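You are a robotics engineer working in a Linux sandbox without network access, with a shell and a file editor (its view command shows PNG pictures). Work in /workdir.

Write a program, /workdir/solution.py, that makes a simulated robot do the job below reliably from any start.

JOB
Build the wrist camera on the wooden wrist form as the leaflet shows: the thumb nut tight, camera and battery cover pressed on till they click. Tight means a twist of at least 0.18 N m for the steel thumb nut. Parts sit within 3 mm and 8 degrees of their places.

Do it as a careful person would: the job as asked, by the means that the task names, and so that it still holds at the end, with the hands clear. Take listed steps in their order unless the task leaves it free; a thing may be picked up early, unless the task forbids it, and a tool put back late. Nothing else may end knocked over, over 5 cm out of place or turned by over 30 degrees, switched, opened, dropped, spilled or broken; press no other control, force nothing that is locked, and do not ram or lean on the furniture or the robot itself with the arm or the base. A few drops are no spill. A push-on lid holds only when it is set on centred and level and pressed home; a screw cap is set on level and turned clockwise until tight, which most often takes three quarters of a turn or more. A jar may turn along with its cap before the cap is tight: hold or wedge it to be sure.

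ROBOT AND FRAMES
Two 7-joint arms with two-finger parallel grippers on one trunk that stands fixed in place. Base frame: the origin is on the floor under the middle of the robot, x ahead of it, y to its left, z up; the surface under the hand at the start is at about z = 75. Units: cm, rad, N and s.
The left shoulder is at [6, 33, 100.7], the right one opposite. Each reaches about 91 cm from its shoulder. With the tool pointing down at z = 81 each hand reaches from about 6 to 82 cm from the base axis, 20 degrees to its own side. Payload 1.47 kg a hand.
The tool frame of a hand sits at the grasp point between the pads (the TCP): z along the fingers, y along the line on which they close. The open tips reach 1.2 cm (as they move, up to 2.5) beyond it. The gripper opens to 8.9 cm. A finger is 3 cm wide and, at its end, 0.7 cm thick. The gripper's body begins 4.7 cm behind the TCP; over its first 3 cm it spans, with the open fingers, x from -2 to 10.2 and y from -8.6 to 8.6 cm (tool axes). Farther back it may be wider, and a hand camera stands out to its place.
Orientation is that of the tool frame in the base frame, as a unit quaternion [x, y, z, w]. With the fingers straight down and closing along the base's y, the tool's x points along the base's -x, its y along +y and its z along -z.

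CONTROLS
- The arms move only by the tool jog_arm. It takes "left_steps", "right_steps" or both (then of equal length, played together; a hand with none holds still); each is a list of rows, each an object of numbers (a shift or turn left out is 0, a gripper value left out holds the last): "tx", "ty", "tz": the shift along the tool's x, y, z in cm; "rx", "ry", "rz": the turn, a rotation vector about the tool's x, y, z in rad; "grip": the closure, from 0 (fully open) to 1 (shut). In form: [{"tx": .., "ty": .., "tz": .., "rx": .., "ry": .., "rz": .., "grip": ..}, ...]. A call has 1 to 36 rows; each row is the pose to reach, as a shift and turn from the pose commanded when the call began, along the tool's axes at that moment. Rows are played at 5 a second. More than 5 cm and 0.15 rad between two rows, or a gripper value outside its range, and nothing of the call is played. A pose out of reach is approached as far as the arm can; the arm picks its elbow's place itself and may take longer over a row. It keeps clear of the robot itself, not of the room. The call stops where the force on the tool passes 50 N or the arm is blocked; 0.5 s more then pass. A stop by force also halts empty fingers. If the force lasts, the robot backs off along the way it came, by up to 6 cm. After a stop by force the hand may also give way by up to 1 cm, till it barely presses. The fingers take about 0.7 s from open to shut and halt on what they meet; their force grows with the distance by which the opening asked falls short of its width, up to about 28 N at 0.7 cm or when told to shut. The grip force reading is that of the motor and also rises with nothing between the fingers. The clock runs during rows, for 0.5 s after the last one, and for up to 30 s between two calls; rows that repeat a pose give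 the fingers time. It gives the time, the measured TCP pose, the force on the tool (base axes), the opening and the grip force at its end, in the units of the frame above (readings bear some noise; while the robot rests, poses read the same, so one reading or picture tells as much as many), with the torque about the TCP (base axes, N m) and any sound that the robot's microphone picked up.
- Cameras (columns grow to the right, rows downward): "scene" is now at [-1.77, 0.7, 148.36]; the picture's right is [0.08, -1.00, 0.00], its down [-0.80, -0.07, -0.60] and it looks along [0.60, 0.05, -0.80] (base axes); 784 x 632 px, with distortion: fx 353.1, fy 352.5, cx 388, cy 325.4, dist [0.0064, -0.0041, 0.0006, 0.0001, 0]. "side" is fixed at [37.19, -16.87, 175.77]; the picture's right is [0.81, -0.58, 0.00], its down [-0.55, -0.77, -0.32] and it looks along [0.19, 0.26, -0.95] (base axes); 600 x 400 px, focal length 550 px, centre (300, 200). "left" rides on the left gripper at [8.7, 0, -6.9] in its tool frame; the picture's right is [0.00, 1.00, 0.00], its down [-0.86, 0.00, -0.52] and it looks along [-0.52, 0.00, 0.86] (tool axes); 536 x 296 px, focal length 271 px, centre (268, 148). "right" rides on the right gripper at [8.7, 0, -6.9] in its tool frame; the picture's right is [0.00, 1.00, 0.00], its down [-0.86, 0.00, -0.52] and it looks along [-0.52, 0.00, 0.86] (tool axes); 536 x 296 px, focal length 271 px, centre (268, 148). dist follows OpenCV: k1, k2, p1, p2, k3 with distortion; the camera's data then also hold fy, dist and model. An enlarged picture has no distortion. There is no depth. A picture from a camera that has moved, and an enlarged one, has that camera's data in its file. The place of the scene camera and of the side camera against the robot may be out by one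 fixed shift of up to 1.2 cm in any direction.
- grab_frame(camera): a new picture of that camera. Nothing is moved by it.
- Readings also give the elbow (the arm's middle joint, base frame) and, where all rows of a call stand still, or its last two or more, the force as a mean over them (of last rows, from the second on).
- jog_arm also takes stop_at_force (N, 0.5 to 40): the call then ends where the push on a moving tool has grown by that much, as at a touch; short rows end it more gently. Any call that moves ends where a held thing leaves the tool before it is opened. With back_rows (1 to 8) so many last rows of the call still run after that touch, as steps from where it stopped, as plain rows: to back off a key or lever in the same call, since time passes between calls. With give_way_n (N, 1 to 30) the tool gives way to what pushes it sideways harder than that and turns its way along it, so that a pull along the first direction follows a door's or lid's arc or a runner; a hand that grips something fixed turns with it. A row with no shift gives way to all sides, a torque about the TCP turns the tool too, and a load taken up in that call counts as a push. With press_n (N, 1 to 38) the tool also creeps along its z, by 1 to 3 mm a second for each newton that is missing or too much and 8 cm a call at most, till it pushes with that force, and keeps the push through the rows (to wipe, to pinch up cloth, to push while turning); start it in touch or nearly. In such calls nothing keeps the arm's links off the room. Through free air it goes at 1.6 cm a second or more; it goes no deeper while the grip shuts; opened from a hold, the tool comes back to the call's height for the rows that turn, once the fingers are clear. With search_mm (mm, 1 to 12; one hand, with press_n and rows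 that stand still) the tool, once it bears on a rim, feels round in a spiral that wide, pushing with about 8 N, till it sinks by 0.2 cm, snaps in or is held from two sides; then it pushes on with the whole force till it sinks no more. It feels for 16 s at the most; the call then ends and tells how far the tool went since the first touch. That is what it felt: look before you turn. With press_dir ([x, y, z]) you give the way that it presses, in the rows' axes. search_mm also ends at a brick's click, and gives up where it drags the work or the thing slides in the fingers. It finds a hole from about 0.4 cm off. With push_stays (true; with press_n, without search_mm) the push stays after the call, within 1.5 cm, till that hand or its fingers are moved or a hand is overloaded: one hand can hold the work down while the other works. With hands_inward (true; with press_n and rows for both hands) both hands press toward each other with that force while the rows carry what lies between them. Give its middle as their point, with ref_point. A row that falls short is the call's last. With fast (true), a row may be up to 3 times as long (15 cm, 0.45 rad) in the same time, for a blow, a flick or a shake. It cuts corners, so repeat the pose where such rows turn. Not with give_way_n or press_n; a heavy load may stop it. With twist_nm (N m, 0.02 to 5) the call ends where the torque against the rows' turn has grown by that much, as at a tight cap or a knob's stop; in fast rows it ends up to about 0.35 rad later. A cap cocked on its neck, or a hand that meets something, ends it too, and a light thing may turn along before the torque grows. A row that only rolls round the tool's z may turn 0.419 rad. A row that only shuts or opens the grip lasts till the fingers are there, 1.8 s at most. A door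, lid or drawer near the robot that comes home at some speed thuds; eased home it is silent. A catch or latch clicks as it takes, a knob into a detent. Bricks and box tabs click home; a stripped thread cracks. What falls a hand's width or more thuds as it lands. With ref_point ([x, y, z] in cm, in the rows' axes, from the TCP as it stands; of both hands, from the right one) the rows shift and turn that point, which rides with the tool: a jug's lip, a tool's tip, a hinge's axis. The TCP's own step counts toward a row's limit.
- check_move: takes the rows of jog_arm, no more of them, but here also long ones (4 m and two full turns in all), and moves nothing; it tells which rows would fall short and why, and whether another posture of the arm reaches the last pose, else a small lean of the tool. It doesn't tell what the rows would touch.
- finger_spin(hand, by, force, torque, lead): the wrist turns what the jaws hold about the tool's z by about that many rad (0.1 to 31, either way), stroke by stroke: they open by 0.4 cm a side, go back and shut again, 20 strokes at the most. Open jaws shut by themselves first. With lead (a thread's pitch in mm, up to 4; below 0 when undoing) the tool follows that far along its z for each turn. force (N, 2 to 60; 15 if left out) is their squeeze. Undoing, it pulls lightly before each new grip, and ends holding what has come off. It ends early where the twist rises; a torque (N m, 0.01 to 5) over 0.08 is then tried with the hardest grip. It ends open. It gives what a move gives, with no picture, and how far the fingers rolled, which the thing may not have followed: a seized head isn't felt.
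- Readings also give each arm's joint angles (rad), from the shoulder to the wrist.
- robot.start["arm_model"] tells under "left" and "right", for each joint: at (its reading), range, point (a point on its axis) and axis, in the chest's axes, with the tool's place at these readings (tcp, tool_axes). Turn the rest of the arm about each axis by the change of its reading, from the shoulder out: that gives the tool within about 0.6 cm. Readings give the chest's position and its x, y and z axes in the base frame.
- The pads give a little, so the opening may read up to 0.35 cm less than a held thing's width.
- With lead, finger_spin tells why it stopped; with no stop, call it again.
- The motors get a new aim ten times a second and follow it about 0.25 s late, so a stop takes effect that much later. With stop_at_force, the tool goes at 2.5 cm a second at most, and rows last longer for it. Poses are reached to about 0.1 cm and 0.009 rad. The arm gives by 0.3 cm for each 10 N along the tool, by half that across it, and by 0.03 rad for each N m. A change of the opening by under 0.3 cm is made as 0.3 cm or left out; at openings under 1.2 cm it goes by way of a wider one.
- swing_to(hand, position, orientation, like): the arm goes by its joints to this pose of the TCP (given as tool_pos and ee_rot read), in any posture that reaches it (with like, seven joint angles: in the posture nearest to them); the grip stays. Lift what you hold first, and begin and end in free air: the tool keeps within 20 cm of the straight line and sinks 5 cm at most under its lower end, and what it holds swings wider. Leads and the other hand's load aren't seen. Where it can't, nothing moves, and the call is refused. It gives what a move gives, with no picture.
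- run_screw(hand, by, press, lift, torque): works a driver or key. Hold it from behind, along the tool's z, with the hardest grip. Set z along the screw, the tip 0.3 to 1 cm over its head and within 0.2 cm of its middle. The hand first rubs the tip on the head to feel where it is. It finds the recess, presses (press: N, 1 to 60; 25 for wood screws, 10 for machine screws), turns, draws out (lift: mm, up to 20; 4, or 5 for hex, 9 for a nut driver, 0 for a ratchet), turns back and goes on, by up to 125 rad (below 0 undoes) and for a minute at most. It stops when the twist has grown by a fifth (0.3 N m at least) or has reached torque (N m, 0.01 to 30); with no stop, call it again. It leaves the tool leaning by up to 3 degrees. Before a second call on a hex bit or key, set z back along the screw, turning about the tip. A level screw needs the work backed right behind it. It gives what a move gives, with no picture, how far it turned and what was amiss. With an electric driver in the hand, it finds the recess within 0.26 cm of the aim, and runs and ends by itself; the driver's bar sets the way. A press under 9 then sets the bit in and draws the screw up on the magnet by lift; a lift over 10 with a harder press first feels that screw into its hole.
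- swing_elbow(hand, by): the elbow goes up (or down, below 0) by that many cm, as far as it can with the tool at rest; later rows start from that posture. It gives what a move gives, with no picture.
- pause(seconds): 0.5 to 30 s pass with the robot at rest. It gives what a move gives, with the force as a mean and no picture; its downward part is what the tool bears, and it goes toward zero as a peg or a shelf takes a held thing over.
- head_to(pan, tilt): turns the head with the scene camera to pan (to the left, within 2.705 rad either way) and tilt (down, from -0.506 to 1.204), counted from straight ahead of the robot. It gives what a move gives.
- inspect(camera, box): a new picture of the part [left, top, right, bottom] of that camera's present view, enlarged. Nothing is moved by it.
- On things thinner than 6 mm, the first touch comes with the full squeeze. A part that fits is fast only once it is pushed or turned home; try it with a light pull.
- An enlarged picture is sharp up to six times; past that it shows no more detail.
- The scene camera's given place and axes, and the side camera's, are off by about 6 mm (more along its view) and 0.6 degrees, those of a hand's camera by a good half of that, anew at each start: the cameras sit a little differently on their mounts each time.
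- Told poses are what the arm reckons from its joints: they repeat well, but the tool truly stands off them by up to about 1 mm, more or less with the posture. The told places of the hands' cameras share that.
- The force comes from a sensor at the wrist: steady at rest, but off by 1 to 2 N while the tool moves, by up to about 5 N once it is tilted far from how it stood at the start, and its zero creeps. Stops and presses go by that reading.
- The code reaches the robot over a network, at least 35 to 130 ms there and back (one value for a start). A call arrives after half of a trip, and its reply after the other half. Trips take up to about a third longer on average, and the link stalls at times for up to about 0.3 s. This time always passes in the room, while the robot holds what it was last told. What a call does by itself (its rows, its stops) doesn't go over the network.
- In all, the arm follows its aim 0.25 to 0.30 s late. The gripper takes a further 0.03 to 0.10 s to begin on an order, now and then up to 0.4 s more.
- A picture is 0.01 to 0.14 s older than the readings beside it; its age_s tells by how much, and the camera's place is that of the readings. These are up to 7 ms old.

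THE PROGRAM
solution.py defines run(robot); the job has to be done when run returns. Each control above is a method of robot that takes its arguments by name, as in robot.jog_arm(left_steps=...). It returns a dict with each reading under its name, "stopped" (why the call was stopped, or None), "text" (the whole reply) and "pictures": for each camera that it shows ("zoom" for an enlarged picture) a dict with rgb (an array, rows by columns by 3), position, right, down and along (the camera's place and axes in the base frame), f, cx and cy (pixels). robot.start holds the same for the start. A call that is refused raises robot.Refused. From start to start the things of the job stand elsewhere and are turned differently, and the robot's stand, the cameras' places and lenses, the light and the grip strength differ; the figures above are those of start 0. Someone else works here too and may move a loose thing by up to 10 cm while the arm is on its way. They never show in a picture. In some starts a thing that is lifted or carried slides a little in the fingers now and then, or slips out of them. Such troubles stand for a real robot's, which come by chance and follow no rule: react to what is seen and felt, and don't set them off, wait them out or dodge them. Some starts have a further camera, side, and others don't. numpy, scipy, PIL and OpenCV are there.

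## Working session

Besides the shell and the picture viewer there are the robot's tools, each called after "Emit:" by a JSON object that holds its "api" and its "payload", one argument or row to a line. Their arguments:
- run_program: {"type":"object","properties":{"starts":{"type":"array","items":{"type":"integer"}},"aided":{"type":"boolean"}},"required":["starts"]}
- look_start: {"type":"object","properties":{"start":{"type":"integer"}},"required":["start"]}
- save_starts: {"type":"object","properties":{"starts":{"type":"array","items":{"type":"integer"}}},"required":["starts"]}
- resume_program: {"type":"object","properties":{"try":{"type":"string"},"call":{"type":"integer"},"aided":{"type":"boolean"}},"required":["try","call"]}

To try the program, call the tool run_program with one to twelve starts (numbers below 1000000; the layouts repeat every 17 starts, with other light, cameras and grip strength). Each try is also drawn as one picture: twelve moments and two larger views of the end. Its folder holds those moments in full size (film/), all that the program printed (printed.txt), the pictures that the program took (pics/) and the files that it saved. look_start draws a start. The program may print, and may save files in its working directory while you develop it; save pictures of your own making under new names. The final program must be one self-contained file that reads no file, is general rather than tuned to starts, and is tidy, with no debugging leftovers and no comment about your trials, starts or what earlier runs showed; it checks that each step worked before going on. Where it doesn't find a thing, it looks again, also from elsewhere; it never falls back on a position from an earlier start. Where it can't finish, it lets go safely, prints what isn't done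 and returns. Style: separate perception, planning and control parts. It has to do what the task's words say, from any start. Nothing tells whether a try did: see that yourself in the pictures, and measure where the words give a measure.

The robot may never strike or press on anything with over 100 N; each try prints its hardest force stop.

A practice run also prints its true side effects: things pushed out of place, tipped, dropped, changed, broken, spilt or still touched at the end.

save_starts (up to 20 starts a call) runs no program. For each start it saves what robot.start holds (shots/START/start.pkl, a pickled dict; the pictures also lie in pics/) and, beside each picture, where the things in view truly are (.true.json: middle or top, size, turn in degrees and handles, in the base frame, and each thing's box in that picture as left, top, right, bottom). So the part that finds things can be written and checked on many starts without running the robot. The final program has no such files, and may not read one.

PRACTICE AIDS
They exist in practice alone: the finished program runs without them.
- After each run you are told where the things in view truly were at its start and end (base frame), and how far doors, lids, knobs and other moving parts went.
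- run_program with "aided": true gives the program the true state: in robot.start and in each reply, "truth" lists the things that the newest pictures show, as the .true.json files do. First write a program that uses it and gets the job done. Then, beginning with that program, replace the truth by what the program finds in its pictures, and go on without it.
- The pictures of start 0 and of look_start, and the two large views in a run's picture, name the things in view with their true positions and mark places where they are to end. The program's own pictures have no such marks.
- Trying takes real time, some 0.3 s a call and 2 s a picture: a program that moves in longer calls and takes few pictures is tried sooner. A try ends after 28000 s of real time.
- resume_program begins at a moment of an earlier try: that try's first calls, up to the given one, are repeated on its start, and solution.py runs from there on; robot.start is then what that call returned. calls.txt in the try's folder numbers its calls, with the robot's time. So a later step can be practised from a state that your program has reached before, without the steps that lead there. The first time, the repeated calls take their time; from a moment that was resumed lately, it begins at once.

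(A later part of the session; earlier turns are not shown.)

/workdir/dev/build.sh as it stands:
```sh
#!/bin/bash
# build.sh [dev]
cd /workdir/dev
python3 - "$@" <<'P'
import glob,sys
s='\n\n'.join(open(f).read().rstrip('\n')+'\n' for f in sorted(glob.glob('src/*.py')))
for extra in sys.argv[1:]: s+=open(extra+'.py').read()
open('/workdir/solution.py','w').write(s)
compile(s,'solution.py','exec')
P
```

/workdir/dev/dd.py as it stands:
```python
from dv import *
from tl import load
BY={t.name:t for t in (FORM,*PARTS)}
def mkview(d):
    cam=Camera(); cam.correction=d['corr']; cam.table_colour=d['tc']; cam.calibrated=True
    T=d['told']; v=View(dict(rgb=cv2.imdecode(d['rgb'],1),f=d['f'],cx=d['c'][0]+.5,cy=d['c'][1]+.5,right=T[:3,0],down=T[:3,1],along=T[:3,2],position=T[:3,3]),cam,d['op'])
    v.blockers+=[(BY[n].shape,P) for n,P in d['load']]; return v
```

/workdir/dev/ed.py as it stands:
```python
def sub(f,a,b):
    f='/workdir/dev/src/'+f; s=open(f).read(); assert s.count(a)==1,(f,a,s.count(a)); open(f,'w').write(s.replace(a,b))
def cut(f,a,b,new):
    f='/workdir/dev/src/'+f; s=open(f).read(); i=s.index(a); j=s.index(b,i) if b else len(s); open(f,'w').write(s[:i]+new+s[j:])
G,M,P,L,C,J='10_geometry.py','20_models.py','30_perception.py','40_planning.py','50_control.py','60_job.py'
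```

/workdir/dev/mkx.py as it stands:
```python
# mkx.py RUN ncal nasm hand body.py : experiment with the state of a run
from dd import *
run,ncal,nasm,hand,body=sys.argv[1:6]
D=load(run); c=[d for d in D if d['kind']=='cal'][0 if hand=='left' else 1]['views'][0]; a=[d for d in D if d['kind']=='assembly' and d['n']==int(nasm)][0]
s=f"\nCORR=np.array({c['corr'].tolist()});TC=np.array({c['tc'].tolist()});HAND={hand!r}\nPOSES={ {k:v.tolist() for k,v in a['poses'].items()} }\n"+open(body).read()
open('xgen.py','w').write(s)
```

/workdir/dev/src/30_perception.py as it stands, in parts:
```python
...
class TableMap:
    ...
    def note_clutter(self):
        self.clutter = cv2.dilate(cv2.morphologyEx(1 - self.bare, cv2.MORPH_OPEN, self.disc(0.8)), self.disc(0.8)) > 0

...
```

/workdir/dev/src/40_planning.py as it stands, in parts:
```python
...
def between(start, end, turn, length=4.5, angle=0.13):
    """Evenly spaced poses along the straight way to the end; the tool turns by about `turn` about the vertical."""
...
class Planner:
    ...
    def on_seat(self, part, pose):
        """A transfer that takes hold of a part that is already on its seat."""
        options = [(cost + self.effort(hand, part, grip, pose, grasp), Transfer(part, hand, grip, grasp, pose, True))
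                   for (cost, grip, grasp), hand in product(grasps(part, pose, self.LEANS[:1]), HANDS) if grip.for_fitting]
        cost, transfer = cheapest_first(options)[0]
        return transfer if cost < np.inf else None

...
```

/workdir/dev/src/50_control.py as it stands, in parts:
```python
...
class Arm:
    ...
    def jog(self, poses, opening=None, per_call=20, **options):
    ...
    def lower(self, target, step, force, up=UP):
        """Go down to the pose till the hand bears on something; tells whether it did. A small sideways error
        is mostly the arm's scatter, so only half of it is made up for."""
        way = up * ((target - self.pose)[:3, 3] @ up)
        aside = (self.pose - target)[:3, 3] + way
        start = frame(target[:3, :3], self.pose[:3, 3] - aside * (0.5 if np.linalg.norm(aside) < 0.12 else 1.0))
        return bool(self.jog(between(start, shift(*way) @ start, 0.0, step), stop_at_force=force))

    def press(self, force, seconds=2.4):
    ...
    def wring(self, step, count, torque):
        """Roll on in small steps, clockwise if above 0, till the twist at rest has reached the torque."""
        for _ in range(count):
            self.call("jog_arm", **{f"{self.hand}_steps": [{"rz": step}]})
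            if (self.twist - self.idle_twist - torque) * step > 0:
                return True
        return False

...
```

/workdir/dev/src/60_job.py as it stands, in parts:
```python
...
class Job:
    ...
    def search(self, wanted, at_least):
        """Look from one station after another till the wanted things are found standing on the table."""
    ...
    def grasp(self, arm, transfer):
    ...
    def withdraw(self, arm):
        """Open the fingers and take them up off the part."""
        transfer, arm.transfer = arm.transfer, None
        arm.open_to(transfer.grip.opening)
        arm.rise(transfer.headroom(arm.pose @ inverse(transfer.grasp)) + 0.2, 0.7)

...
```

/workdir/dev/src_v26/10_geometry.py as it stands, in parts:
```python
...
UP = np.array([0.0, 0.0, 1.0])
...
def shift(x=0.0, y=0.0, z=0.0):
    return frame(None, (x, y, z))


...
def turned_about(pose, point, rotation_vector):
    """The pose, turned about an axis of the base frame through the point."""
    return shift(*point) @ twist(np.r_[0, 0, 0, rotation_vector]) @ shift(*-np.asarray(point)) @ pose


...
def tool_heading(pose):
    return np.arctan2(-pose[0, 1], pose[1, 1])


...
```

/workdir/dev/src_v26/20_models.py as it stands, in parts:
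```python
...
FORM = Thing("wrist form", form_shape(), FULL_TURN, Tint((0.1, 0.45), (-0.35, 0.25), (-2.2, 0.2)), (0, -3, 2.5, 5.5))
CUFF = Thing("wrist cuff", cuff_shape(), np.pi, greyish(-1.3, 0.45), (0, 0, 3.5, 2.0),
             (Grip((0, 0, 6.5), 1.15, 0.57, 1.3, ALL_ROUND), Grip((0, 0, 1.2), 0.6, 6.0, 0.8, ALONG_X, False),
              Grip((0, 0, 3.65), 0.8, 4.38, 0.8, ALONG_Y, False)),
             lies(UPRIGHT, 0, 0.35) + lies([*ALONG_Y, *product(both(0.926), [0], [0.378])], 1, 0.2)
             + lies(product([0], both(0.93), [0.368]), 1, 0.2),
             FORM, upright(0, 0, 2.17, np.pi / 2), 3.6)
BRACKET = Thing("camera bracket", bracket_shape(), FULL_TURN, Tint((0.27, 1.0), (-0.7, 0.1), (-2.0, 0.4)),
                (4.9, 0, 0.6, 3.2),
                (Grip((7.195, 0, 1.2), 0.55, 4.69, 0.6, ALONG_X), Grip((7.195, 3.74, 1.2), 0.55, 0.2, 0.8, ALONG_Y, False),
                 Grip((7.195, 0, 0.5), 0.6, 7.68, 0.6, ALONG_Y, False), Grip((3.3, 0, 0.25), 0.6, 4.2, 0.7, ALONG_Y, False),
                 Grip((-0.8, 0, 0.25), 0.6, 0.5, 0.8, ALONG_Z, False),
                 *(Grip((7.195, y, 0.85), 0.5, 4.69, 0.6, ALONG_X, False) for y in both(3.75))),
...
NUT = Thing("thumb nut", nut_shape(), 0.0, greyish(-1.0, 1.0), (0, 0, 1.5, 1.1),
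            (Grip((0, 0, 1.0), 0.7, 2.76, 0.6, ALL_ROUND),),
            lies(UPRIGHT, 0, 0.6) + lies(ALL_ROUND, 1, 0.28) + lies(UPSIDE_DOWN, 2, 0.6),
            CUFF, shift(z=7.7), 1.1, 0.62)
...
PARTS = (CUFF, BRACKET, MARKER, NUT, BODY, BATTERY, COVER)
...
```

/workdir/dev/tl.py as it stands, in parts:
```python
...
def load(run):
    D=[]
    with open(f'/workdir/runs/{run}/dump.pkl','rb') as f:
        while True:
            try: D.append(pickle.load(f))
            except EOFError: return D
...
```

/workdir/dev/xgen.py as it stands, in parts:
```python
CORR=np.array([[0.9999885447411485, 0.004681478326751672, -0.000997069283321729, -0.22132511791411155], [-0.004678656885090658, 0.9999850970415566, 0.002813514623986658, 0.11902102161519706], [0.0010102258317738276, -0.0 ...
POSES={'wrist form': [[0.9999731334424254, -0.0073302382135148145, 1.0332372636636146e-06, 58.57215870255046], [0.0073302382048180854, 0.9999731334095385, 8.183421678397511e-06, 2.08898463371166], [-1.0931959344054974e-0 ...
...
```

```bash
cd /workdir/dev; python3 - <<'E'
from ed import *
sub(C,'''        return bool(self.jog(between(start, shift(*way) @ start, 0.0, step), stop_at_force=force))
''','''        poses = between(self.pose, start, 0.0, 1.0, 0.06)[:-1] + between(start, shift(*way) @ start, 0.0, step)
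        return bool(self.jog(poses, stop_at_force=force))
''')
E
grep -n "assembly\|PICK thumb\|twist_nm" ../runs/031_start47/log.txt | sed -E 's/ov\[[0-9, ]+\] //; s/ s[0-9.]+\/[0-9.]+//g; s/ q \[.*//' | cut -c1-150 | sed -n '7,9p;23,27p'; sed -n '309,316p' ../runs/031_start47/calls.txt
cat > xw.py <<'E'
def run(robot):
    BY={t.name:t for t in (FORM,*PARTS)}
    robot.start["pictures"]=robot.grab_frame(camera=HAND)["pictures"]
    robot.start["arm_model"]=MODEL[0]; robot.start["chest axes"]=MODEL[1]; robot.start["chest position"]=MODEL[2]
    job=Job(robot); arm=job.arms[HAND]; arm.camera.correction=CORR; arm.camera.table_colour=TC; arm.camera.calibrated=True
    for a in job.arms.values(): a.parked=a is not arm
    sc=job.scene; sc.poses={BY[k]:np.array(v) for k,v in POSES.items()}; sc.fitted=list(PARTS[:4]); job.fastened=[NUT]; sc.table.bare[:]=1; sc.table.note_clutter()
    def show(tag):
        T={t['name']:t for t in robot.grab_frame(camera=HAND).get('truth') or []}
        print(tag,f"tool {np.degrees(tool_heading(arm.pose)):5.1f} M {arm.twist-arm.idle_twist:5.2f}",arm.reply[HAND+'_force'],[(T[k]['yaw'],T[k]['centre'][0]) if k in T else None for k in('wrist cuff','camera bracket','marker block','steel thumb nut')])
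    t=job.planner.on_seat(BRACKET,sc.poses[BRACKET]); t.hand=HAND; job.grasp(arm,t); show('gripped')
    for i in range(8):
        arm.jog([turned_about(arm.pose,sc.poses[CUFF][:3,3],0.01*UP)]); show('turn')
    job.withdraw(arm); show('off')
    t=job.planner.on_seat(NUT,sc.poses[NUT]); t.hand=HAND; job.grasp(arm,t); show('nut')
    for i in range(9): arm.wring(.02,1,1); show('wring')
E
cat >> mkx.py <<'E'
st=pickle.load(open(f'/workdir/shots/{int(run.split("start")[1])%17}/start.pkl','rb'))
open('xgen.py','a').write(f"\nMODEL={[st['arm_model'],st['chest axes'],st['chest position']]!r}\n")
E
```

```text
171:[ 185  251.1] assembly (58.45,12.13,74.96 yaw-0.0 tilt0.0) 0.85 cuff [0.031 0.032] 90.1 | bracket [0.009 0.032] -89.5 | block [-0.009  0.048] 90.6
172:[ 185  251.1] PICK thumb nut left 0 seat (58.48,12.18,84.81 yaw0.3 tilt0.0) lean 0 > 0 uv [0.  0.7] real 158
199:[ 209  280.3]    jog_arm left 8 {'twist_nm': 0.08} -> [58.5, 12.0, 88.29] w 2.71 F [0.0, 0.1, 0.3] M [0.0, -0.02, 0.0]
269:[ 279  388.0]    jog_arm left 8 {'twist_nm': 0.08} -> [58.47, 12.06, 87.73] w 2.71 F [-0.3, -2.1, 0.4] M [-0.19, 0.0, 0.02]
274:[ 284  395.5]    jog_arm left 8 {'twist_nm': 0.08} -> [58.5, 11.97, 87.76] w 2.81 F [-0.1, -0.8, 0.0] M [0.03, -0.05, -0.1]
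306:[ 315  420.9] assembly (58.44,12.11,74.98 yaw-0.0 tilt0.0) 0.81 cuff [-0.029 -0.03 ] 88.0 | bracket [-0.041 -0.034] -91.7 | block [-0.062 -0.033] 
315:[ 324  430.4] assembly (58.36,12.02,74.99 yaw0.3 tilt0.0) 0.79 cuff [-0.045 -0.053] 88.5 | bracket [-0.063 -0.024] -91.8 | block [-0.08  -0.043] 8
345:[ 351  468.7] assembly (58.39,12.01,74.99 yaw0.2 tilt0.0) 0.80 cuff [-0.042 -0.056] 88.8 | bracket [-0.058 -0.014] -91.6 | block [-0.067 -0.02 ] 8
309 415.7 s jog_arm
310 416.7 s jog_arm
311 418.1 s jog_arm
312 419.7 s jog_arm
313 419.7 s inspect
314 420.9 s jog_arm
315 420.9 s inspect
316 422.6 s jog_arm
```

```bash
cd /workdir/dev; python3 mkx.py 031_start47 0 315 left xw.py && ./build.sh xgen
```

```text
(no output)
```

Emit:
{"api": "resume_program", "payload": {
  "try": "031_start47",
  "call": 314,
  "aided": true
}}

```text
start 47: the program ran to its end; ended at 459 s after 58 calls; force stops 0; side effects: wc nut is still touched; picture: runs/032_start47/film.png
truly, at the start (base frame, cm): wrist cuff middle [68.3, 11.1, 79.4], turned 160.0 degrees; camera bracket middle [75.6, 33.9, 75.8], turned 112.0 degrees; marker block middle [42.8, 18.6, 76.6], turned -109.0 degrees; camera battery middle [56.4, 24.0, 76.3], turned -51.0 degrees; steel thumb nut middle [56.8, -4.4, 75.7], turned 76.0 degrees; camera body middle [44.0, -1.2, 76.7], turned -179.0 degrees; battery cover middle [51.6, -16.4, 75.8], turned 123.0 degrees; charging box lid middle [62.5, -29.5, 76.7], turned 0.0 degrees
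truly, at the end (base frame, cm): wrist cuff middle [58.5, 12.0, 81.6], turned -91.0 degrees; camera bracket middle [58.3, 8.3, 82.0], turned -92.0 degrees; marker block middle [58.5, 12.0, 83.3], turned -92.0 degrees; camera battery middle [56.4, 24.0, 76.3], turned -51.0 degrees; steel thumb nut middle [58.5, 12.0, 85.6], turned 50.0 degrees; camera body middle [44.0, -1.2, 76.7], turned -179.0 degrees; battery cover middle [51.6, -16.4, 75.8], turned 123.0 degrees; leaflet middle [85.0, 2.8, 88.3], turned -92.0 degrees; charging box middle [57.0, -52.0, 79.1], turned -90.0 degrees; charging box lid middle [62.5, -29.5, 76.7], turned 0.0 degrees
gripped tool  -1.6 M  0.00 [0.2, 0.3, 0.3] [(-89.0, 58.5), (-92.0, 58.3), (-92.0, 58.5), (52.0, 58.5)]
turn tool  -1.4 M -0.13 [-2.0, 0.7, 0.6] [(-89.0, 58.5), (-91.0, 58.4), (-91.0, 58.5), (52.0, 58.5)]
turn tool  -1.3 M -0.22 [-2.6, 0.9, 0.7] [(-88.0, 58.5), (-91.0, 58.4), (-91.0, 58.5), (52.0, 58.5)]
turn tool  -1.1 M -0.44 [-2.5, 1.2, 0.5] [(-88.0, 58.5), (-91.0, 58.4), (-91.0, 58.5), (52.0, 58.5)]
turn tool  -0.8 M -0.58 [-4.1, 1.9, 1.3] [(-88.0, 58.5), (-91.0, 58.4), (-91.0, 58.5), (53.0, 58.5)]
turn tool  -0.1 M -0.61 [-4.0, 1.9, 0.9] [(-88.0, 58.5), (-90.0, 58.4), (-90.0, 58.5), (53.0, 58.5)]
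turn tool   0.3 M -0.58 [-4.1, 1.9, 1.2] [(-88.0, 58.5), (-90.0, 58.5), (-90.0, 58.5), (54.0, 58.5)]
turn tool   1.1 M -0.57 [-4.3, 1.8, 1.5] [(-88.0, 58.5), (-89.0, 58.5), (-89.0, 58.5), (54.0, 58.5)]
turn tool   1.7 M -0.56 [-4.3, 2.0, 1.2] [(-88.0, 58.5), (-88.0, 58.6), (-88.0, 58.5), (55.0, 58.5)]
off tool   2.9 M -0.01 [0.1, 0.1, 0.1] [(-89.0, 58.5), (-89.0, 58.5), (-89.0, 58.5), (54.0, 58.5)]
nut tool  87.9 M -0.01 [-0.6, 0.3, 0.4] [(-89.0, 58.5), (-89.0, 58.5), (-89.0, 58.5), (54.0, 58.5)]
wring tool  87.0 M  0.01 [0.2, 0.2, 0.1] [(-90.0, 58.6), (-90.0, 58.5), (-90.0, 58.5), (53.0, 58.6)]
wring tool  85.9 M  0.00 [-0.1, 0.0, 0.1] [(-91.0, 58.6), (-91.0, 58.4), (-91.0, 58.5), (52.0, 58.6)]
wring tool  85.2 M  0.21 [-0.6, -0.3, 0.0] [(-91.0, 58.5), (-92.0, 58.3), (-92.0, 58.5), (51.0, 58.5)]
wring tool  84.0 M  0.21 [-0.2, 0.1, 0.1] [(-91.0, 58.5), (-92.0, 58.3), (-92.0, 58.5), (51.0, 58.5)]
wring tool  82.8 M  0.22 [-0.2, 0.1, 0.1] [(-91.0, 58.5), (-92.0, 58.3), (-92.0, 58.5), (51.0, 58.5)]
wring tool  81.6 M  0.19 [-0.3, 0.2, -0.1] [(-91.0, 58.5), (-92.0, 58.3), (-92.0, 58.5), (51.0, 58.5)]
wring tool  80.3 M  0.19 [0.0, 0.1, 0.1] [(-91.0, 58.5), (-92.0, 58.3), (-92.0, 58.5), (51.0, 58.5)]
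wring tool  79.1 M  0.18 [0.0, 0.1, 0.1] [(-91.0, 58.5), (-92.0, 58.3), (-92.0, 58.5), (51.0, 58.5)]
wring tool  78.1 M  0.17 [0.1, 0.1, 0.0] [(-91.0, 58.5), (-92.0, 58.3), (-92.0, 58.5), (50.0, 58.5)]
```

```bash
cd /workdir/dev; python3 - <<'E'
import re,glob
for f in sorted(glob.glob('/workdir/runs/0[23][017]_start*/log.txt')):
    if f.split('/')[3][:3] not in('027','030','031'): continue
    L=open(f).read().split('\n'); I=[i for i,l in enumerate(L) if 'twist_nm' in l]
    out=[]
    for l in L[I[-1]+1:]:
        if 'assembly' in l or 'straighten' in l: break
        m=re.search(r' w ([0-9.]+) F.* M \[[^,]*, [^,]*, ([-0-9.]+)\]',l)
        if m: out.append(('SPIN' if 'finger_spin' in l else '')+('o' if float(m[1])>3.2 else '')+str(round(float(m[2])*100)))
    print(f.split('/')[3],len(I),' '.join(out[2:48]))
E
```

```text
027_start37 16 o1 1 8 12 11 13 16 20 17 19 15 10 3 9 21 21 28 27 29 33 1 1 1 1 -13 o1 o2 o1 o2 o1
027_start39 16 o1 1 8 11 14 11 18 21 19 19 12 12 4 11 24 26 30 9 2 -2 -7 o0 o2 o0 o1
027_start41 16 o-1 -1 6 11 15 14 18 19 18 13 11 6 8 21 16 24 33 0 -1 -2 -7 o0 o0 o0 o0
027_start48 16 o3 3 12 16 19 18 24 23 27 28 31 35 9 5 0 -1 -3 -9 o2 o2 o3 o3
027_start49 16 o-2 -1 4 11 11 18 16 19 18 22 27 6 -2 -3 -5 -18 o-1 o0 o-2 o-1
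027_start50 16 o-1 -2 12 8 3 16 24 20 24 28 6 -1 -1 -1 -16 o-1 o-1 o-1 o-1
030_start34 16 o-2 -3 10 10 6 0 13 21 23 24 27
030_start35 16 o0 -4 9 10 8 16 15 23 17 32
030_start36 16 o-2 1 11 15 17 17 14 7 20 19 27
030_start38 16 o-1 0 3 13 12 12 17 17 20 22 24 29
030_start40 16 o-1 -1 10 13 10 5 13 15 17 21 21 24 27 29
030_start42 16 o2 2 13 19 17 12 6 20 25 25 28 30 39
031_start36 16 o-2 -1 5 7 9 10 10 16 16 20 22 29 5 1 -1
031_start43 16 o-1 -1 7 9 14 14 13 19 16 14 10 1 12 21 22 25 28 0
031_start44 16 o1 1 8 11 14 17 17 21 23 28 32 11 1
031_start45 16 o-2 -2 6 8 10 9 8 15 17 18 21 26 24 19 16 12 12 6 -3 15 24 29 6 -3
031_start46 16 o-2 -1 9 8 11 11 14 15 22 26 28 7 -1
031_start47 16 o-1 -1 9 14 13 14 17 19 21 24 27 29 6 -1
```

```bash
cd /workdir/dev; ls; wc -l src/*; cat build.sh; cat src/60_job.py
```

```text
all17.py
b1.pkl
b1.py
b2.pkl
b2.py
body.pkl
build.sh
bundle.py
cross.py
dd.py
ds.py
dv.py
e1.py
e10.py
e2.py
e3.py
e4.py
e5.py
e6.py
e7.py
e8.py
e9.py
ed.py
fa.py
fitlib.py
fp.py
hunt.pkl
hunt.py
hunt2.py
kin.py
lg.py
mA.py
mB.py
mkbody.py
mkset.py
mkx.py
mont.py
np1.py
o1
o2
ovm.py
pins.pkl
plan1.py
plan2.py
plan3.py
pm.py
pmodels.py
pt.py
pv.py
rect.py
ring0.pkl
ring1.pkl
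show.py
sm.sh
sol_013.py
sp.py
src
src_v13
src_v20
src_v22
src_v23
src_v26
sup.py
sv
t1.py
t10.py
t11.py
t2.py
t20.py
t3.py
t4.py
t5.py
t6.py
t7.py
t8.py
t9.py
tc.py
tl.py
tm.py
trace.py
vis.py
vote.py
x1.py
xbase.py
xdrop.py
xgen.py
xw.py
y1.py
y2.py
   118 src/10_geometry.py
   447 src/20_models.py
   618 src/30_perception.py
   418 src/40_planning.py
   148 src/50_control.py
   488 src/60_job.py
  2237 total
#!/bin/bash
# build.sh [dev]
cd /workdir/dev
python3 - "$@" <<'P'
import glob,sys
s='\n\n'.join(open(f).read().rstrip('\n')+'\n' for f in sorted(glob.glob('src/*.py')))
for extra in sys.argv[1:]: s+=open(extra+'.py').read()
open('/workdir/solution.py','w').write(s)
compile(s,'solution.py','exec')
P
# ======================================================================================
# The job
# ======================================================================================

STATIONS = [(hand, downward(*place)) for hand, *place in (
    ("left", 58, 17, 105, 0.25), ("left", 33, 17, 108, 0.1), ("right", 58, -17, 105, -0.25),
    ("right", 33, -17, 108, -0.1), ("right", 48, -4, 104, -1.2), ("right", 52, -28, 103, 1.4),
    ("left", 48, 4, 104, 1.2), ("left", 52, 28, 103, -1.4), ("left", 58, 0, 101, 2.8),
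    ("left", 24, 12, 108, 0.0), ("right", 24, -12, 108, 0.0))]
CLOSE_RING = ((0.8, 22, 0.25), (2.0, 15, 0.4), (3.3, 20, 0.2), (4.6, 15, 0.4), (5.4, 21, 0.3))
WIDE_RING = ((0.7, 25, 0.35), (2.0, 21, 0.5), (3.2, 24, 0.4), (4.4, 21, 0.55), (5.5, 25, 0.4))
RING_TURNS = (0.0, 0.35, -0.35, 0.15)
NUDGES = ((0, 0, 0), (0, 0, 0), (0, 0, 0.035), (0, 0, -0.035), (0.1, 0, 0), (-0.1, 0, 0), (0, 0.1, 0), (0, -0.1, 0))
TIGHT = 0.28


class Job:
    def __init__(self, robot):
        self.arms = {hand: Arm(robot, hand) for hand in HANDS}
        self.scene = Scene()
        self.planner = Planner(self.scene, {hand: arm.kinematics for hand, arm in self.arms.items()})
        self.done, self.fastened = [], []
        self.vain_searches = 0

    # ---- getting about ----

    def travel(self, arm, target, opening=None):
        arm.follow(self.planner.route(arm.hand, arm.pose, target, arm.outline(), 3.0 if arm.load else 4.5), opening)

    def convey(self, arm, target):
        """Take the held part to a pose, just above the table for as long as the way is free."""
        arm.follow(self.planner.low_way(arm.hand, arm.pose, target @ inverse(arm.load_pose), arm.outline()))
        self.check_load(arm)
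        self.travel(arm, arm.kinematics.drawn_in(target @ inverse(arm.load_pose)))
        self.check_load(arm)

    def fly(self, arm, target):
        """Take the hand straight up and then by the joints to a pose aloft; where one way fails, the other is tried."""
        high = self.planner.aloft(arm.hand, arm.pose)
        if np.linalg.norm(high[:3, 3] - arm.pose[:3, 3]) > 2:
            try:
                self.travel(arm, high)
            except NoWay:
                arm.swing(high)
        try:
            arm.swing(target)
        except NoWay:
            self.travel(arm, target)

    def park(self, *arms):
        for arm in arms:
            if not arm.parked:
                side = arm.kinematics.side
                self.fly(arm, downward(30, 38 * side, TABLE + 30, 1.3 * side))
                arm.parked = True

    def send(self, arm, target, opening):
        """Take the empty hand to any pose, with the other one out of its way."""
        self.park(*(other for other in self.arms.values() if other is not arm))
        self.fly(arm, self.planner.aloft(arm.hand, target))
        self.travel(arm, target, opening)

    def tour(self, hand, poses):
        """Take the open hand to those of the poses that it can get to; yields its arm at each."""
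        go = self.send
        for pose in poses:
            try:
                go(self.arms[hand], pose, OPENING)
            except NoWay:
                go = self.send
            else:
                go = self.travel
                yield self.arms[hand]

    def views_of(self, thing, hand, poses, margin):
        views = [arm.look_at(thing, self.scene.poses[thing], margin) for arm in self.tour(hand, poses)]
        if not views:
            raise NoWay(f"the {hand} hand cannot get a view of the {thing.name}")
        return views

    def tour_round(self, place):
        hand, turn = self.planner.nearest_hand(place), RING_TURNS[self.vain_searches]
        return self.tour(hand, self.planner.viewpoints(hand, place, np.add(WIDE_RING, (turn, 0, 0))))

    def visit(self, stations):
        for hand, pose in stations:
            yield from self.tour(hand, [self.arms[hand].kinematics.drawn_in(pose)])

    # ---- finding things ----

    def sight(self, arm, wanted, sightings):
        """Add what the hand's camera shows of the wanted things to the sightings."""
        scene, view = self.scene, arm.look()
        scene.table.add(view)
        scene.table.note_leaflets(view)
        middle = scene.poses[FORM][:2, 3] if FORM in scene.poses else view.tool[:2, 3]
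        groups = scene.table.candidates(view, [thing for thing in wanted if thing not in assign(sightings, 0.72)])
        for group in sorted(groups, key=lambda group: np.linalg.norm(group[0][1] - middle)):
            sure = assign(sightings, 0.72)
            known, place = {**scene.poses, **sure}, np.r_[group[0][1], TABLE + 2]
            group = [(thing, spot) for thing, spot in group if thing not in sure]
            if not group or any(np.linalg.norm(carry(pose, thing.spot[:3])[:2] - place[:2]) < 2.5
                                for thing, pose in known.items()):
                continue
            close = arm.zoom(place[None], max(thing.shape.radius for thing, _ in group) + 2)
            others = [(thing.shape, pose) for thing, pose in known.items()]
            for thing, spot in group:
                rating, pose = recognise(thing, spot, close, 0.8 * thing.spot[3] + 0.5, others)
                if pose is not None:
                    pose, settled = right_way_round(thing, pose, [close], others, thing.twins if thing is BODY else ())
                    sightings.append((rating if settled else min(rating, 0.55), thing, pose))

    def search(self, wanted, at_least):
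        """Look from one station after another till the wanted things are found standing on the table."""
        sightings = []
        for count, arm in enumerate(self.visit(STATIONS), 1):
            self.sight(arm, wanted, sightings)
            if count >= at_least and len(assign(sightings, 0.72 if count < 2 else 0.62)) == len(wanted):
                break
        self.scene.poses.update(assign(sightings, CONVINCING))

    def examine(self, part, place):
        """The best fit of the part near the place, as seen from all round."""
        views = [arm.zoom(place[None], 1.25 * part.shape.radius + 1.2) for arm in self.tour_round(place)]
        views = [view for view in views if view.shows(place[None])[0]]
        return pin_down(part, place, views, self.scene.poses) if len(views) > 1 else Fit(None, 0.0, 0.0)

    def fits_of(self, part):
        """Fits of the part wherever it seems to be: round its last place first, then all over the table."""
        scene, views, tried = self.scene, [], []
        rounds = [self.tour_round(scene.last_places[part])] if part in scene.last_places else []
        for arms in rounds + [self.visit(STATIONS[:4]), self.visit(STATIONS[4:])]:
            for arm in arms:
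                views.append(arm.look())
                scene.table.add(views[-1])
            places = stray_places(part, views, scene.poses, scene.table)
            for place in islice((place for place in places if all(np.linalg.norm(place - old) > 2.5 for old in tried)), 3):
                tried.append(place)
                yield self.examine(part, place)

    def find(self, part):
        """Look for a part that may lie anywhere and in any way."""
        best = Fit(None, 0.0, 0.0)
        for fit in self.fits_of(part):
            best = max(best, fit, key=lambda fit: fit.support)
            if best.support > 0.64:
                break
        if best.support < 0.55:
            self.vain_searches += 1
            raise Setback(f"the {part.name} is nowhere to be seen")
        self.vain_searches = 0
        self.scene.put(part, best.pose)

    def learn_table(self, arm):
        """Let the hand's camera learn how it shows the table's colour."""
        self.send(arm, downward(42, 15 * arm.kinematics.side, TABLE + 30, 0), OPENING)
        arm.camera.learn_table(arm.look())

    def calibrate_camera(self, arm):
        """Let the hand's camera learn from the wrist form how it sits on its mount."""
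        if FORM not in self.scene.poses:
            self.search([FORM], 1)
        if FORM not in self.scene.poses:
            raise Setback("the wrist form is nowhere to be seen")
        form = self.scene.poses[FORM]
        poses = self.planner.viewpoints(arm.hand, carry(form, FORM.spot[:3]), CLOSE_RING)
        fit = calibrate(arm.camera, FORM, form, self.views_of(FORM, arm.hand, poses, 2.0))
        if fit.support < 0.55:
            arm.camera.correction = np.eye(4)
            self.scene.take(FORM)
            raise Setback("the wrist form does not look as expected")
        arm.camera.calibrated = True
        self.scene.poses[FORM] = fit.pose

    def measure(self, views):
        """Note where this hand sees the form and the parts on it, and see that the last loose one is still there."""
        assembly = self.scene.assembly()
        fits, support = fit_assembly(assembly, views, self.scene.others(*assembly))
        if support < 0.35:
            raise Setback("the work on the form does not look as expected")
        self.scene.poses.update({thing: fit.pose for thing, fit in fits.items()})
        last = list(fits)[-1]
        if last is not FORM and last not in self.fastened and fits[last].seen > 0.3 and fits[last].support < 0.3:
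            self.lose(last, "is not on its seat")

    def lose(self, part, why):
        self.scene.take(part)
        if part in self.done:
            self.done.remove(part)
        raise Setback(f"the {part.name} {why}")

    def locate(self, arm, part):
        """Look closely at a part that is about to be taken, and note its pose."""
        scene = self.scene
        expected, others = scene.poses[part], scene.others(part)
        view = arm.look_at(part, expected, 2.0)
        if part in scene.fitted:
            return self.measure([view])
        fit = fit_pose(part.shape, expected, [view], others, NEARLY_AS_IT_LIES if part.lie_in(expected) else NEARLY_SO)
        rated = [(fit.support, part.settled(fit.pose))]
        if part.stands(expected):
            rated.append(recognise(part, carry(expected, part.spot[:3]), view, 1.5, others))
        rating, pose = max(rated, key=lambda entry: entry[0])
        if rating < (CONVINCING if part.stands(expected) else 0.4):
            self.lose(part, "no longer lies where it did")
        if part.stands(expected):
            pose = part.like(pose, expected)
            if part is BODY:
                pose = min(pose, pose @ BODY.twins[0], key=lambda twin: apart(twin, expected)[1])
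                pose = right_way_round(part, pose, [view], others, BODY.twins)[0]
        scene.poses[part] = pose
        if np.any(apart(pose, expected) > (0.8, 0.15)):
            raise Setback(f"the {part.name} is not quite where it was taken to be")

    # ---- taking and leaving a part ----

    def grasp(self, arm, transfer):
        part, grip, scene = transfer.part, transfer.grip, self.scene

        def tool(height):
            pose = scene.poses[part] @ transfer.grasp
            return shift(*way_out(pose) * height) @ pose

        headroom = transfer.headroom(scene.poses[part])
        self.planner.tried.append(tool(0))
        self.send(arm, arm.kinematics.drawn_in(tool(headroom) @ shift(z=-4)), grip.opening)
        self.locate(arm, part)
        arm.move(arm.kinematics.drawn_in(tool(headroom)))
        self.locate(arm, part)
        arm.transfer = transfer
        if arm.lower(tool(0), 0.25, 6, way_out(tool(0))) and arm.pose[2, 3] > tool(0.25)[2, 3]:
            raise Setback(f"the fingers met something on their way to the {part.name}")
        arm.close()
        view = arm.look_at(part, scene.poses[part])
        fit = fit_pose(part.shape, scene.poses[part], [view], scene.others(part))
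        if abs(arm.opening - grip.width + 0.1) > 0.35 or transfer.onto_seat and fit.support < 0.4:
            raise Setback(f"the fingers did not close on the {part.name}")
        self.planner.tried.pop()
        if fit.support > 0.4:
            scene.poses[part] = fit.pose

    def lift(self, arm):
        part, scene = arm.transfer.part, self.scene
        pose = scene.poses[part]
        arm.look()
        arm.load, arm.load_pose = part, inverse(arm.pose) @ pose
        scene.take(part)
        if part.lie_in(pose):
            scene.table.mark(scene.last_places[part], np.hypot(*part.shape.size[:2]) / 2 + 1.5, bare=True)
        self.raise_load(arm)

    def raise_load(self, arm):
        height = self.planner.clear_height(carry(arm.pose @ arm.load_pose, arm.load.shape.points))
        arm.move(arm.kinematics.drawn_in(shift(z=height) @ arm.pose), 0.5)

    def check_load(self, arm):
        """Note how the part sits in the fingers now."""
        view = arm.look_at(arm.load, arm.pose @ arm.load_pose, 1.2)
        fit = fit_held(arm.load.shape, view.tool @ arm.load_pose, view)
        arm.load_pose = inverse(view.tool) @ fit.pose

    def rest_load(self, arm):
        self.scene.poses[arm.load] = arm.pose @ arm.load_pose
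        arm.load = None

    def withdraw(self, arm):
        """Open the fingers and take them up off the part."""
        transfer, arm.transfer = arm.transfer, None
        arm.open_to(transfer.grip.opening)
        arm.rise(transfer.headroom(arm.pose @ inverse(transfer.grasp)) + 0.2, 0.7)

    def set_down(self, arm, transfer):
        part, scene = transfer.part, self.scene
        self.planner.tried.append(transfer.target @ transfer.grasp)
        self.convey(arm, shift(z=2.0) @ transfer.target)
        arm.lower(shift(z=-0.8) @ transfer.target @ inverse(arm.load_pose), 0.15, 4)
        self.check_load(arm)
        pose = arm.pose @ arm.load_pose
        if part.bottom(pose) > TABLE + 0.7:
            scene.table.mark(carry(pose, part.shape.middle), 3.0, bare=False)
            raise Setback(f"the place chosen for the {part.name} is not free")
        self.planner.tried.pop()
        self.rest_load(arm)
        self.withdraw(arm)
        scene.poses[part] = part.settled(pose)
        if not part.lie_in(pose):
            scene.take(part)

    # ---- fitting a part ----

    def survey(self, arm, transfer):
        """Look at the seat with the hand that will bring the part, turned as it will be then."""
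        part = transfer.part
        above = shift(z=part.entry + 2.5) @ transfer.target @ transfer.grasp
        poses = [arm.kinematics.drawn_in(above @ shift(y=y)) for y in (-5.0, 0.0, 5.0)]
        poses = [pose for pose in poses if self.scene.clearance(carry(pose, hand_points(OPENING))) > 1.0]
        self.measure(self.views_of(part.base, arm.hand, poses, 1.5))

    def insert(self, arm, transfer):
        """Bring the held part onto its seat."""
        part, scene = transfer.part, self.scene
        seat = part.like(scene.seat(part), transfer.target)

        def tool(height, x=0.0, y=0.0, yaw=0.0):
            return seat @ upright(x, y, height, yaw) @ inverse(arm.load_pose)

        self.convey(arm, shift(z=part.entry + 1.4) @ seat)
        arm.lower(tool(part.entry + 0.7), 0.2, 5)
        self.check_load(arm)
        for nudge in NUDGES:
            arm.lower(tool(-0.3, *nudge), 0.12, 5)
            self.check_load(arm)
            if arm.pose[2, 3] < tool(part.rest + 0.2)[2, 3]:
                self.rest_load(arm)
                scene.fitted.append(part)
                return
            arm.rise(0.6, 0.3)
            self.check_load(arm)
        raise Setback(f"the {part.name} will not go down onto its seat")

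    def screw_down(self, arm):
        """Turn the nut down the stud, stroke by stroke, till it is tight."""
        scene, grip = self.scene, arm.transfer.grip
        (start, stroke), seat = self.planner.stroke(arm.hand, grip), scene.seat(NUT)

        def tool(turn):
            height = scene.poses[NUT][2, 3] - seat[2, 3] - THREAD_LEAD * turn
            return shift(z=max(0.0, height)) @ start @ upright(0, 0, 0, turn)

        def take_new_grip():
            arm.open_to(grip.opening)
            arm.move(frame(downward(0, 0, 0, tool_heading(arm.pose))[:3, :3], tool(0)[:3, 3]))
            arm.roll(tool(0))
            arm.close()
            if abs(arm.opening - grip.width) > 0.3:
                self.lose(NUT, "is not on the stud")

        for _ in range(round(58 / stroke)):
            take_new_grip()
            snug = arm.roll(tool(stroke), twist_nm=0.08)
            turned = wrap(tool_heading(start) - tool_heading(arm.pose))
            scene.poses[NUT] = shift(z=-THREAD_LEAD * turned) @ scene.poses[NUT]
            if snug and scene.poses[NUT][2, 3] < seat[2, 3] + 0.25:
                take_new_grip()
                if arm.wring(0.05, round(stroke / 0.06), TIGHT):
                    arm.wring(-0.012, 5, 0.03)
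                    return self.straighten(arm)
                if arm.spin_tight(TIGHT):
                    take_new_grip()
                    return self.straighten(arm)
        self.lose(NUT, "does not get tight")

    def straighten(self, arm):
        """The clamped parts turn freely within the cuff's play. Turn them by the held nut, with too little twist
        to undo it, till they are in line with the form."""
        scene = self.scene
        for _ in range(8):
            stack = {part: scene.poses[part] for part in scene.fitted}
            view = arm.look_at(BRACKET, stack[BRACKET], 2.5)
            poses, support = fit_together(stack, [view], scene.others(*stack), NEARLY_SO, FINE, np.linspace(-0.06, 0.06, 7))
            if support < CONVINCING:
                break
            scene.poses.update(poses)
            way = np.sign(scene.out_of_line())
            if abs(scene.out_of_line()) < 0.06:
                break
            if arm.wring(0.012 * way, 1, 0.06 * way):
                arm.wring(-0.01 * way, 1, 0.0)
                break

    def press_home(self, arm):
        def clicked():
            return any(arm.clicked for arm in self.arms.values())

        for force in (25, 34):
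            if not clicked():
                arm.press(force)
        if not clicked():
            self.lift(arm)
            raise Setback(f"the {arm.load.name} did not click")

    def inspect(self, arm, transfer):
        """Look at the part from two sides to see that it sits on its seat."""
        part, scene, views = transfer.part, self.scene, []
        scene.poses[part] = scene.seat(part)
        for y in both(4.0):
            pose = shift(z=part.shape.size[2] + 2.5) @ transfer.target @ transfer.grasp @ shift(y=y)
            self.travel(arm, arm.kinematics.drawn_in(pose), OPENING)
            views.append(arm.look_at(part, scene.poses[part], 1.5))
        self.measure(views)
        fit = fit_pose(part.shape, scene.poses[part], views, scene.others(part), ANYHOW)
        if fit.support < 0.4 or not sits_at(part, fit.pose, scene.seat(part), 0.3):
            self.lose(part, "does not sit on its seat")

    def advance(self, part):
        """Make the next transfer of the part; if that brings it onto its seat, fasten it there."""
        scene = self.scene
        if part not in scene.poses:
            self.find(part)
        transfer = self.planner.transfer(part)
        arm = self.arms[transfer.hand]
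        if not transfer.onto_seat:
            self.grasp(arm, transfer)
            self.lift(arm)
            return self.set_down(arm, transfer)
        if part in scene.fitted:
            self.grasp(arm, transfer)
        else:
            self.survey(arm, transfer)
            self.grasp(arm, transfer)
            self.fastened = [other for other in self.fastened if other is not part]
            for each in self.arms.values():
                each.clicked = False
            self.lift(arm)
            self.insert(arm, transfer)
        if part.rest and part not in self.fastened:
            (self.screw_down if part is NUT else self.press_home)(arm)
            self.fastened.append(part)
        self.withdraw(arm)
        self.inspect(arm, transfer)
        self.done.append(part)

    def true_up(self):
        """Set the finished work straight again if fitting the last parts has pushed it round."""
        if abs(self.scene.out_of_line()) > 0.13:
            transfer = self.planner.transfer(NUT)
            arm = self.arms[transfer.hand]
            self.grasp(arm, transfer)
            self.straighten(arm)
            self.withdraw(arm)

    # ---- the whole ----

    def let_go(self, arm):
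        """After a setback, put down what the hand holds and take it clear."""
        if arm.load:
            try:
                self.raise_load(arm)
                self.set_down(arm, self.planner.put_aside(arm.transfer))
            except NoWay:
                self.fly(arm, self.planner.aloft(arm.hand, arm.pose))
                raise
        elif arm.transfer:
            part = arm.transfer.part
            if part not in self.scene.poses:
                self.scene.last_places[part] = arm.pose[:3, 3]
            self.withdraw(arm)

    def attempt(self, step, *arguments):
        """Free the hands and take the step; tells whether that went without a setback."""
        try:
            for arm in self.arms.values():
                self.let_go(arm)
            step(*arguments)
        except Setback as setback:
            print(f"Setback: {setback}.")
            return False
        return True

    def persist(self, step, *arguments):
        return any(self.attempt(step, *arguments) for _ in range(4))

    def prepare(self):
        """Get to know both cameras and the table; tells whether that worked."""
        steps = [(self.park, *self.arms.values()), *product((self.learn_table, self.calibrate_camera), self.arms.values()),
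                 (self.search, PARTS, 4)]
        return all(self.persist(*step) for step in steps)

    def build(self):
        """Fit the parts in the leaflet's order, till all are on or one has had too many tries."""
        tries = dict.fromkeys(PARTS, 20)
        while len(self.done) < len(PARTS) and self.vain_searches < len(RING_TURNS):
            part = PARTS[len(self.done)]
            if not tries[part]:
                break
            tries[part] -= 1
            self.attempt(self.advance, part)
        if len(self.done) == len(PARTS):
            self.attempt(self.true_up)


def run(robot):
    job = Job(robot)
    if job.prepare():
        job.build()
    job.persist(job.park, *job.arms.values())
    missing = [part.name for part in PARTS if part not in job.done]
    print("Not fitted: " + ", ".join(missing) + "." if missing else "The wrist camera is built.")
```

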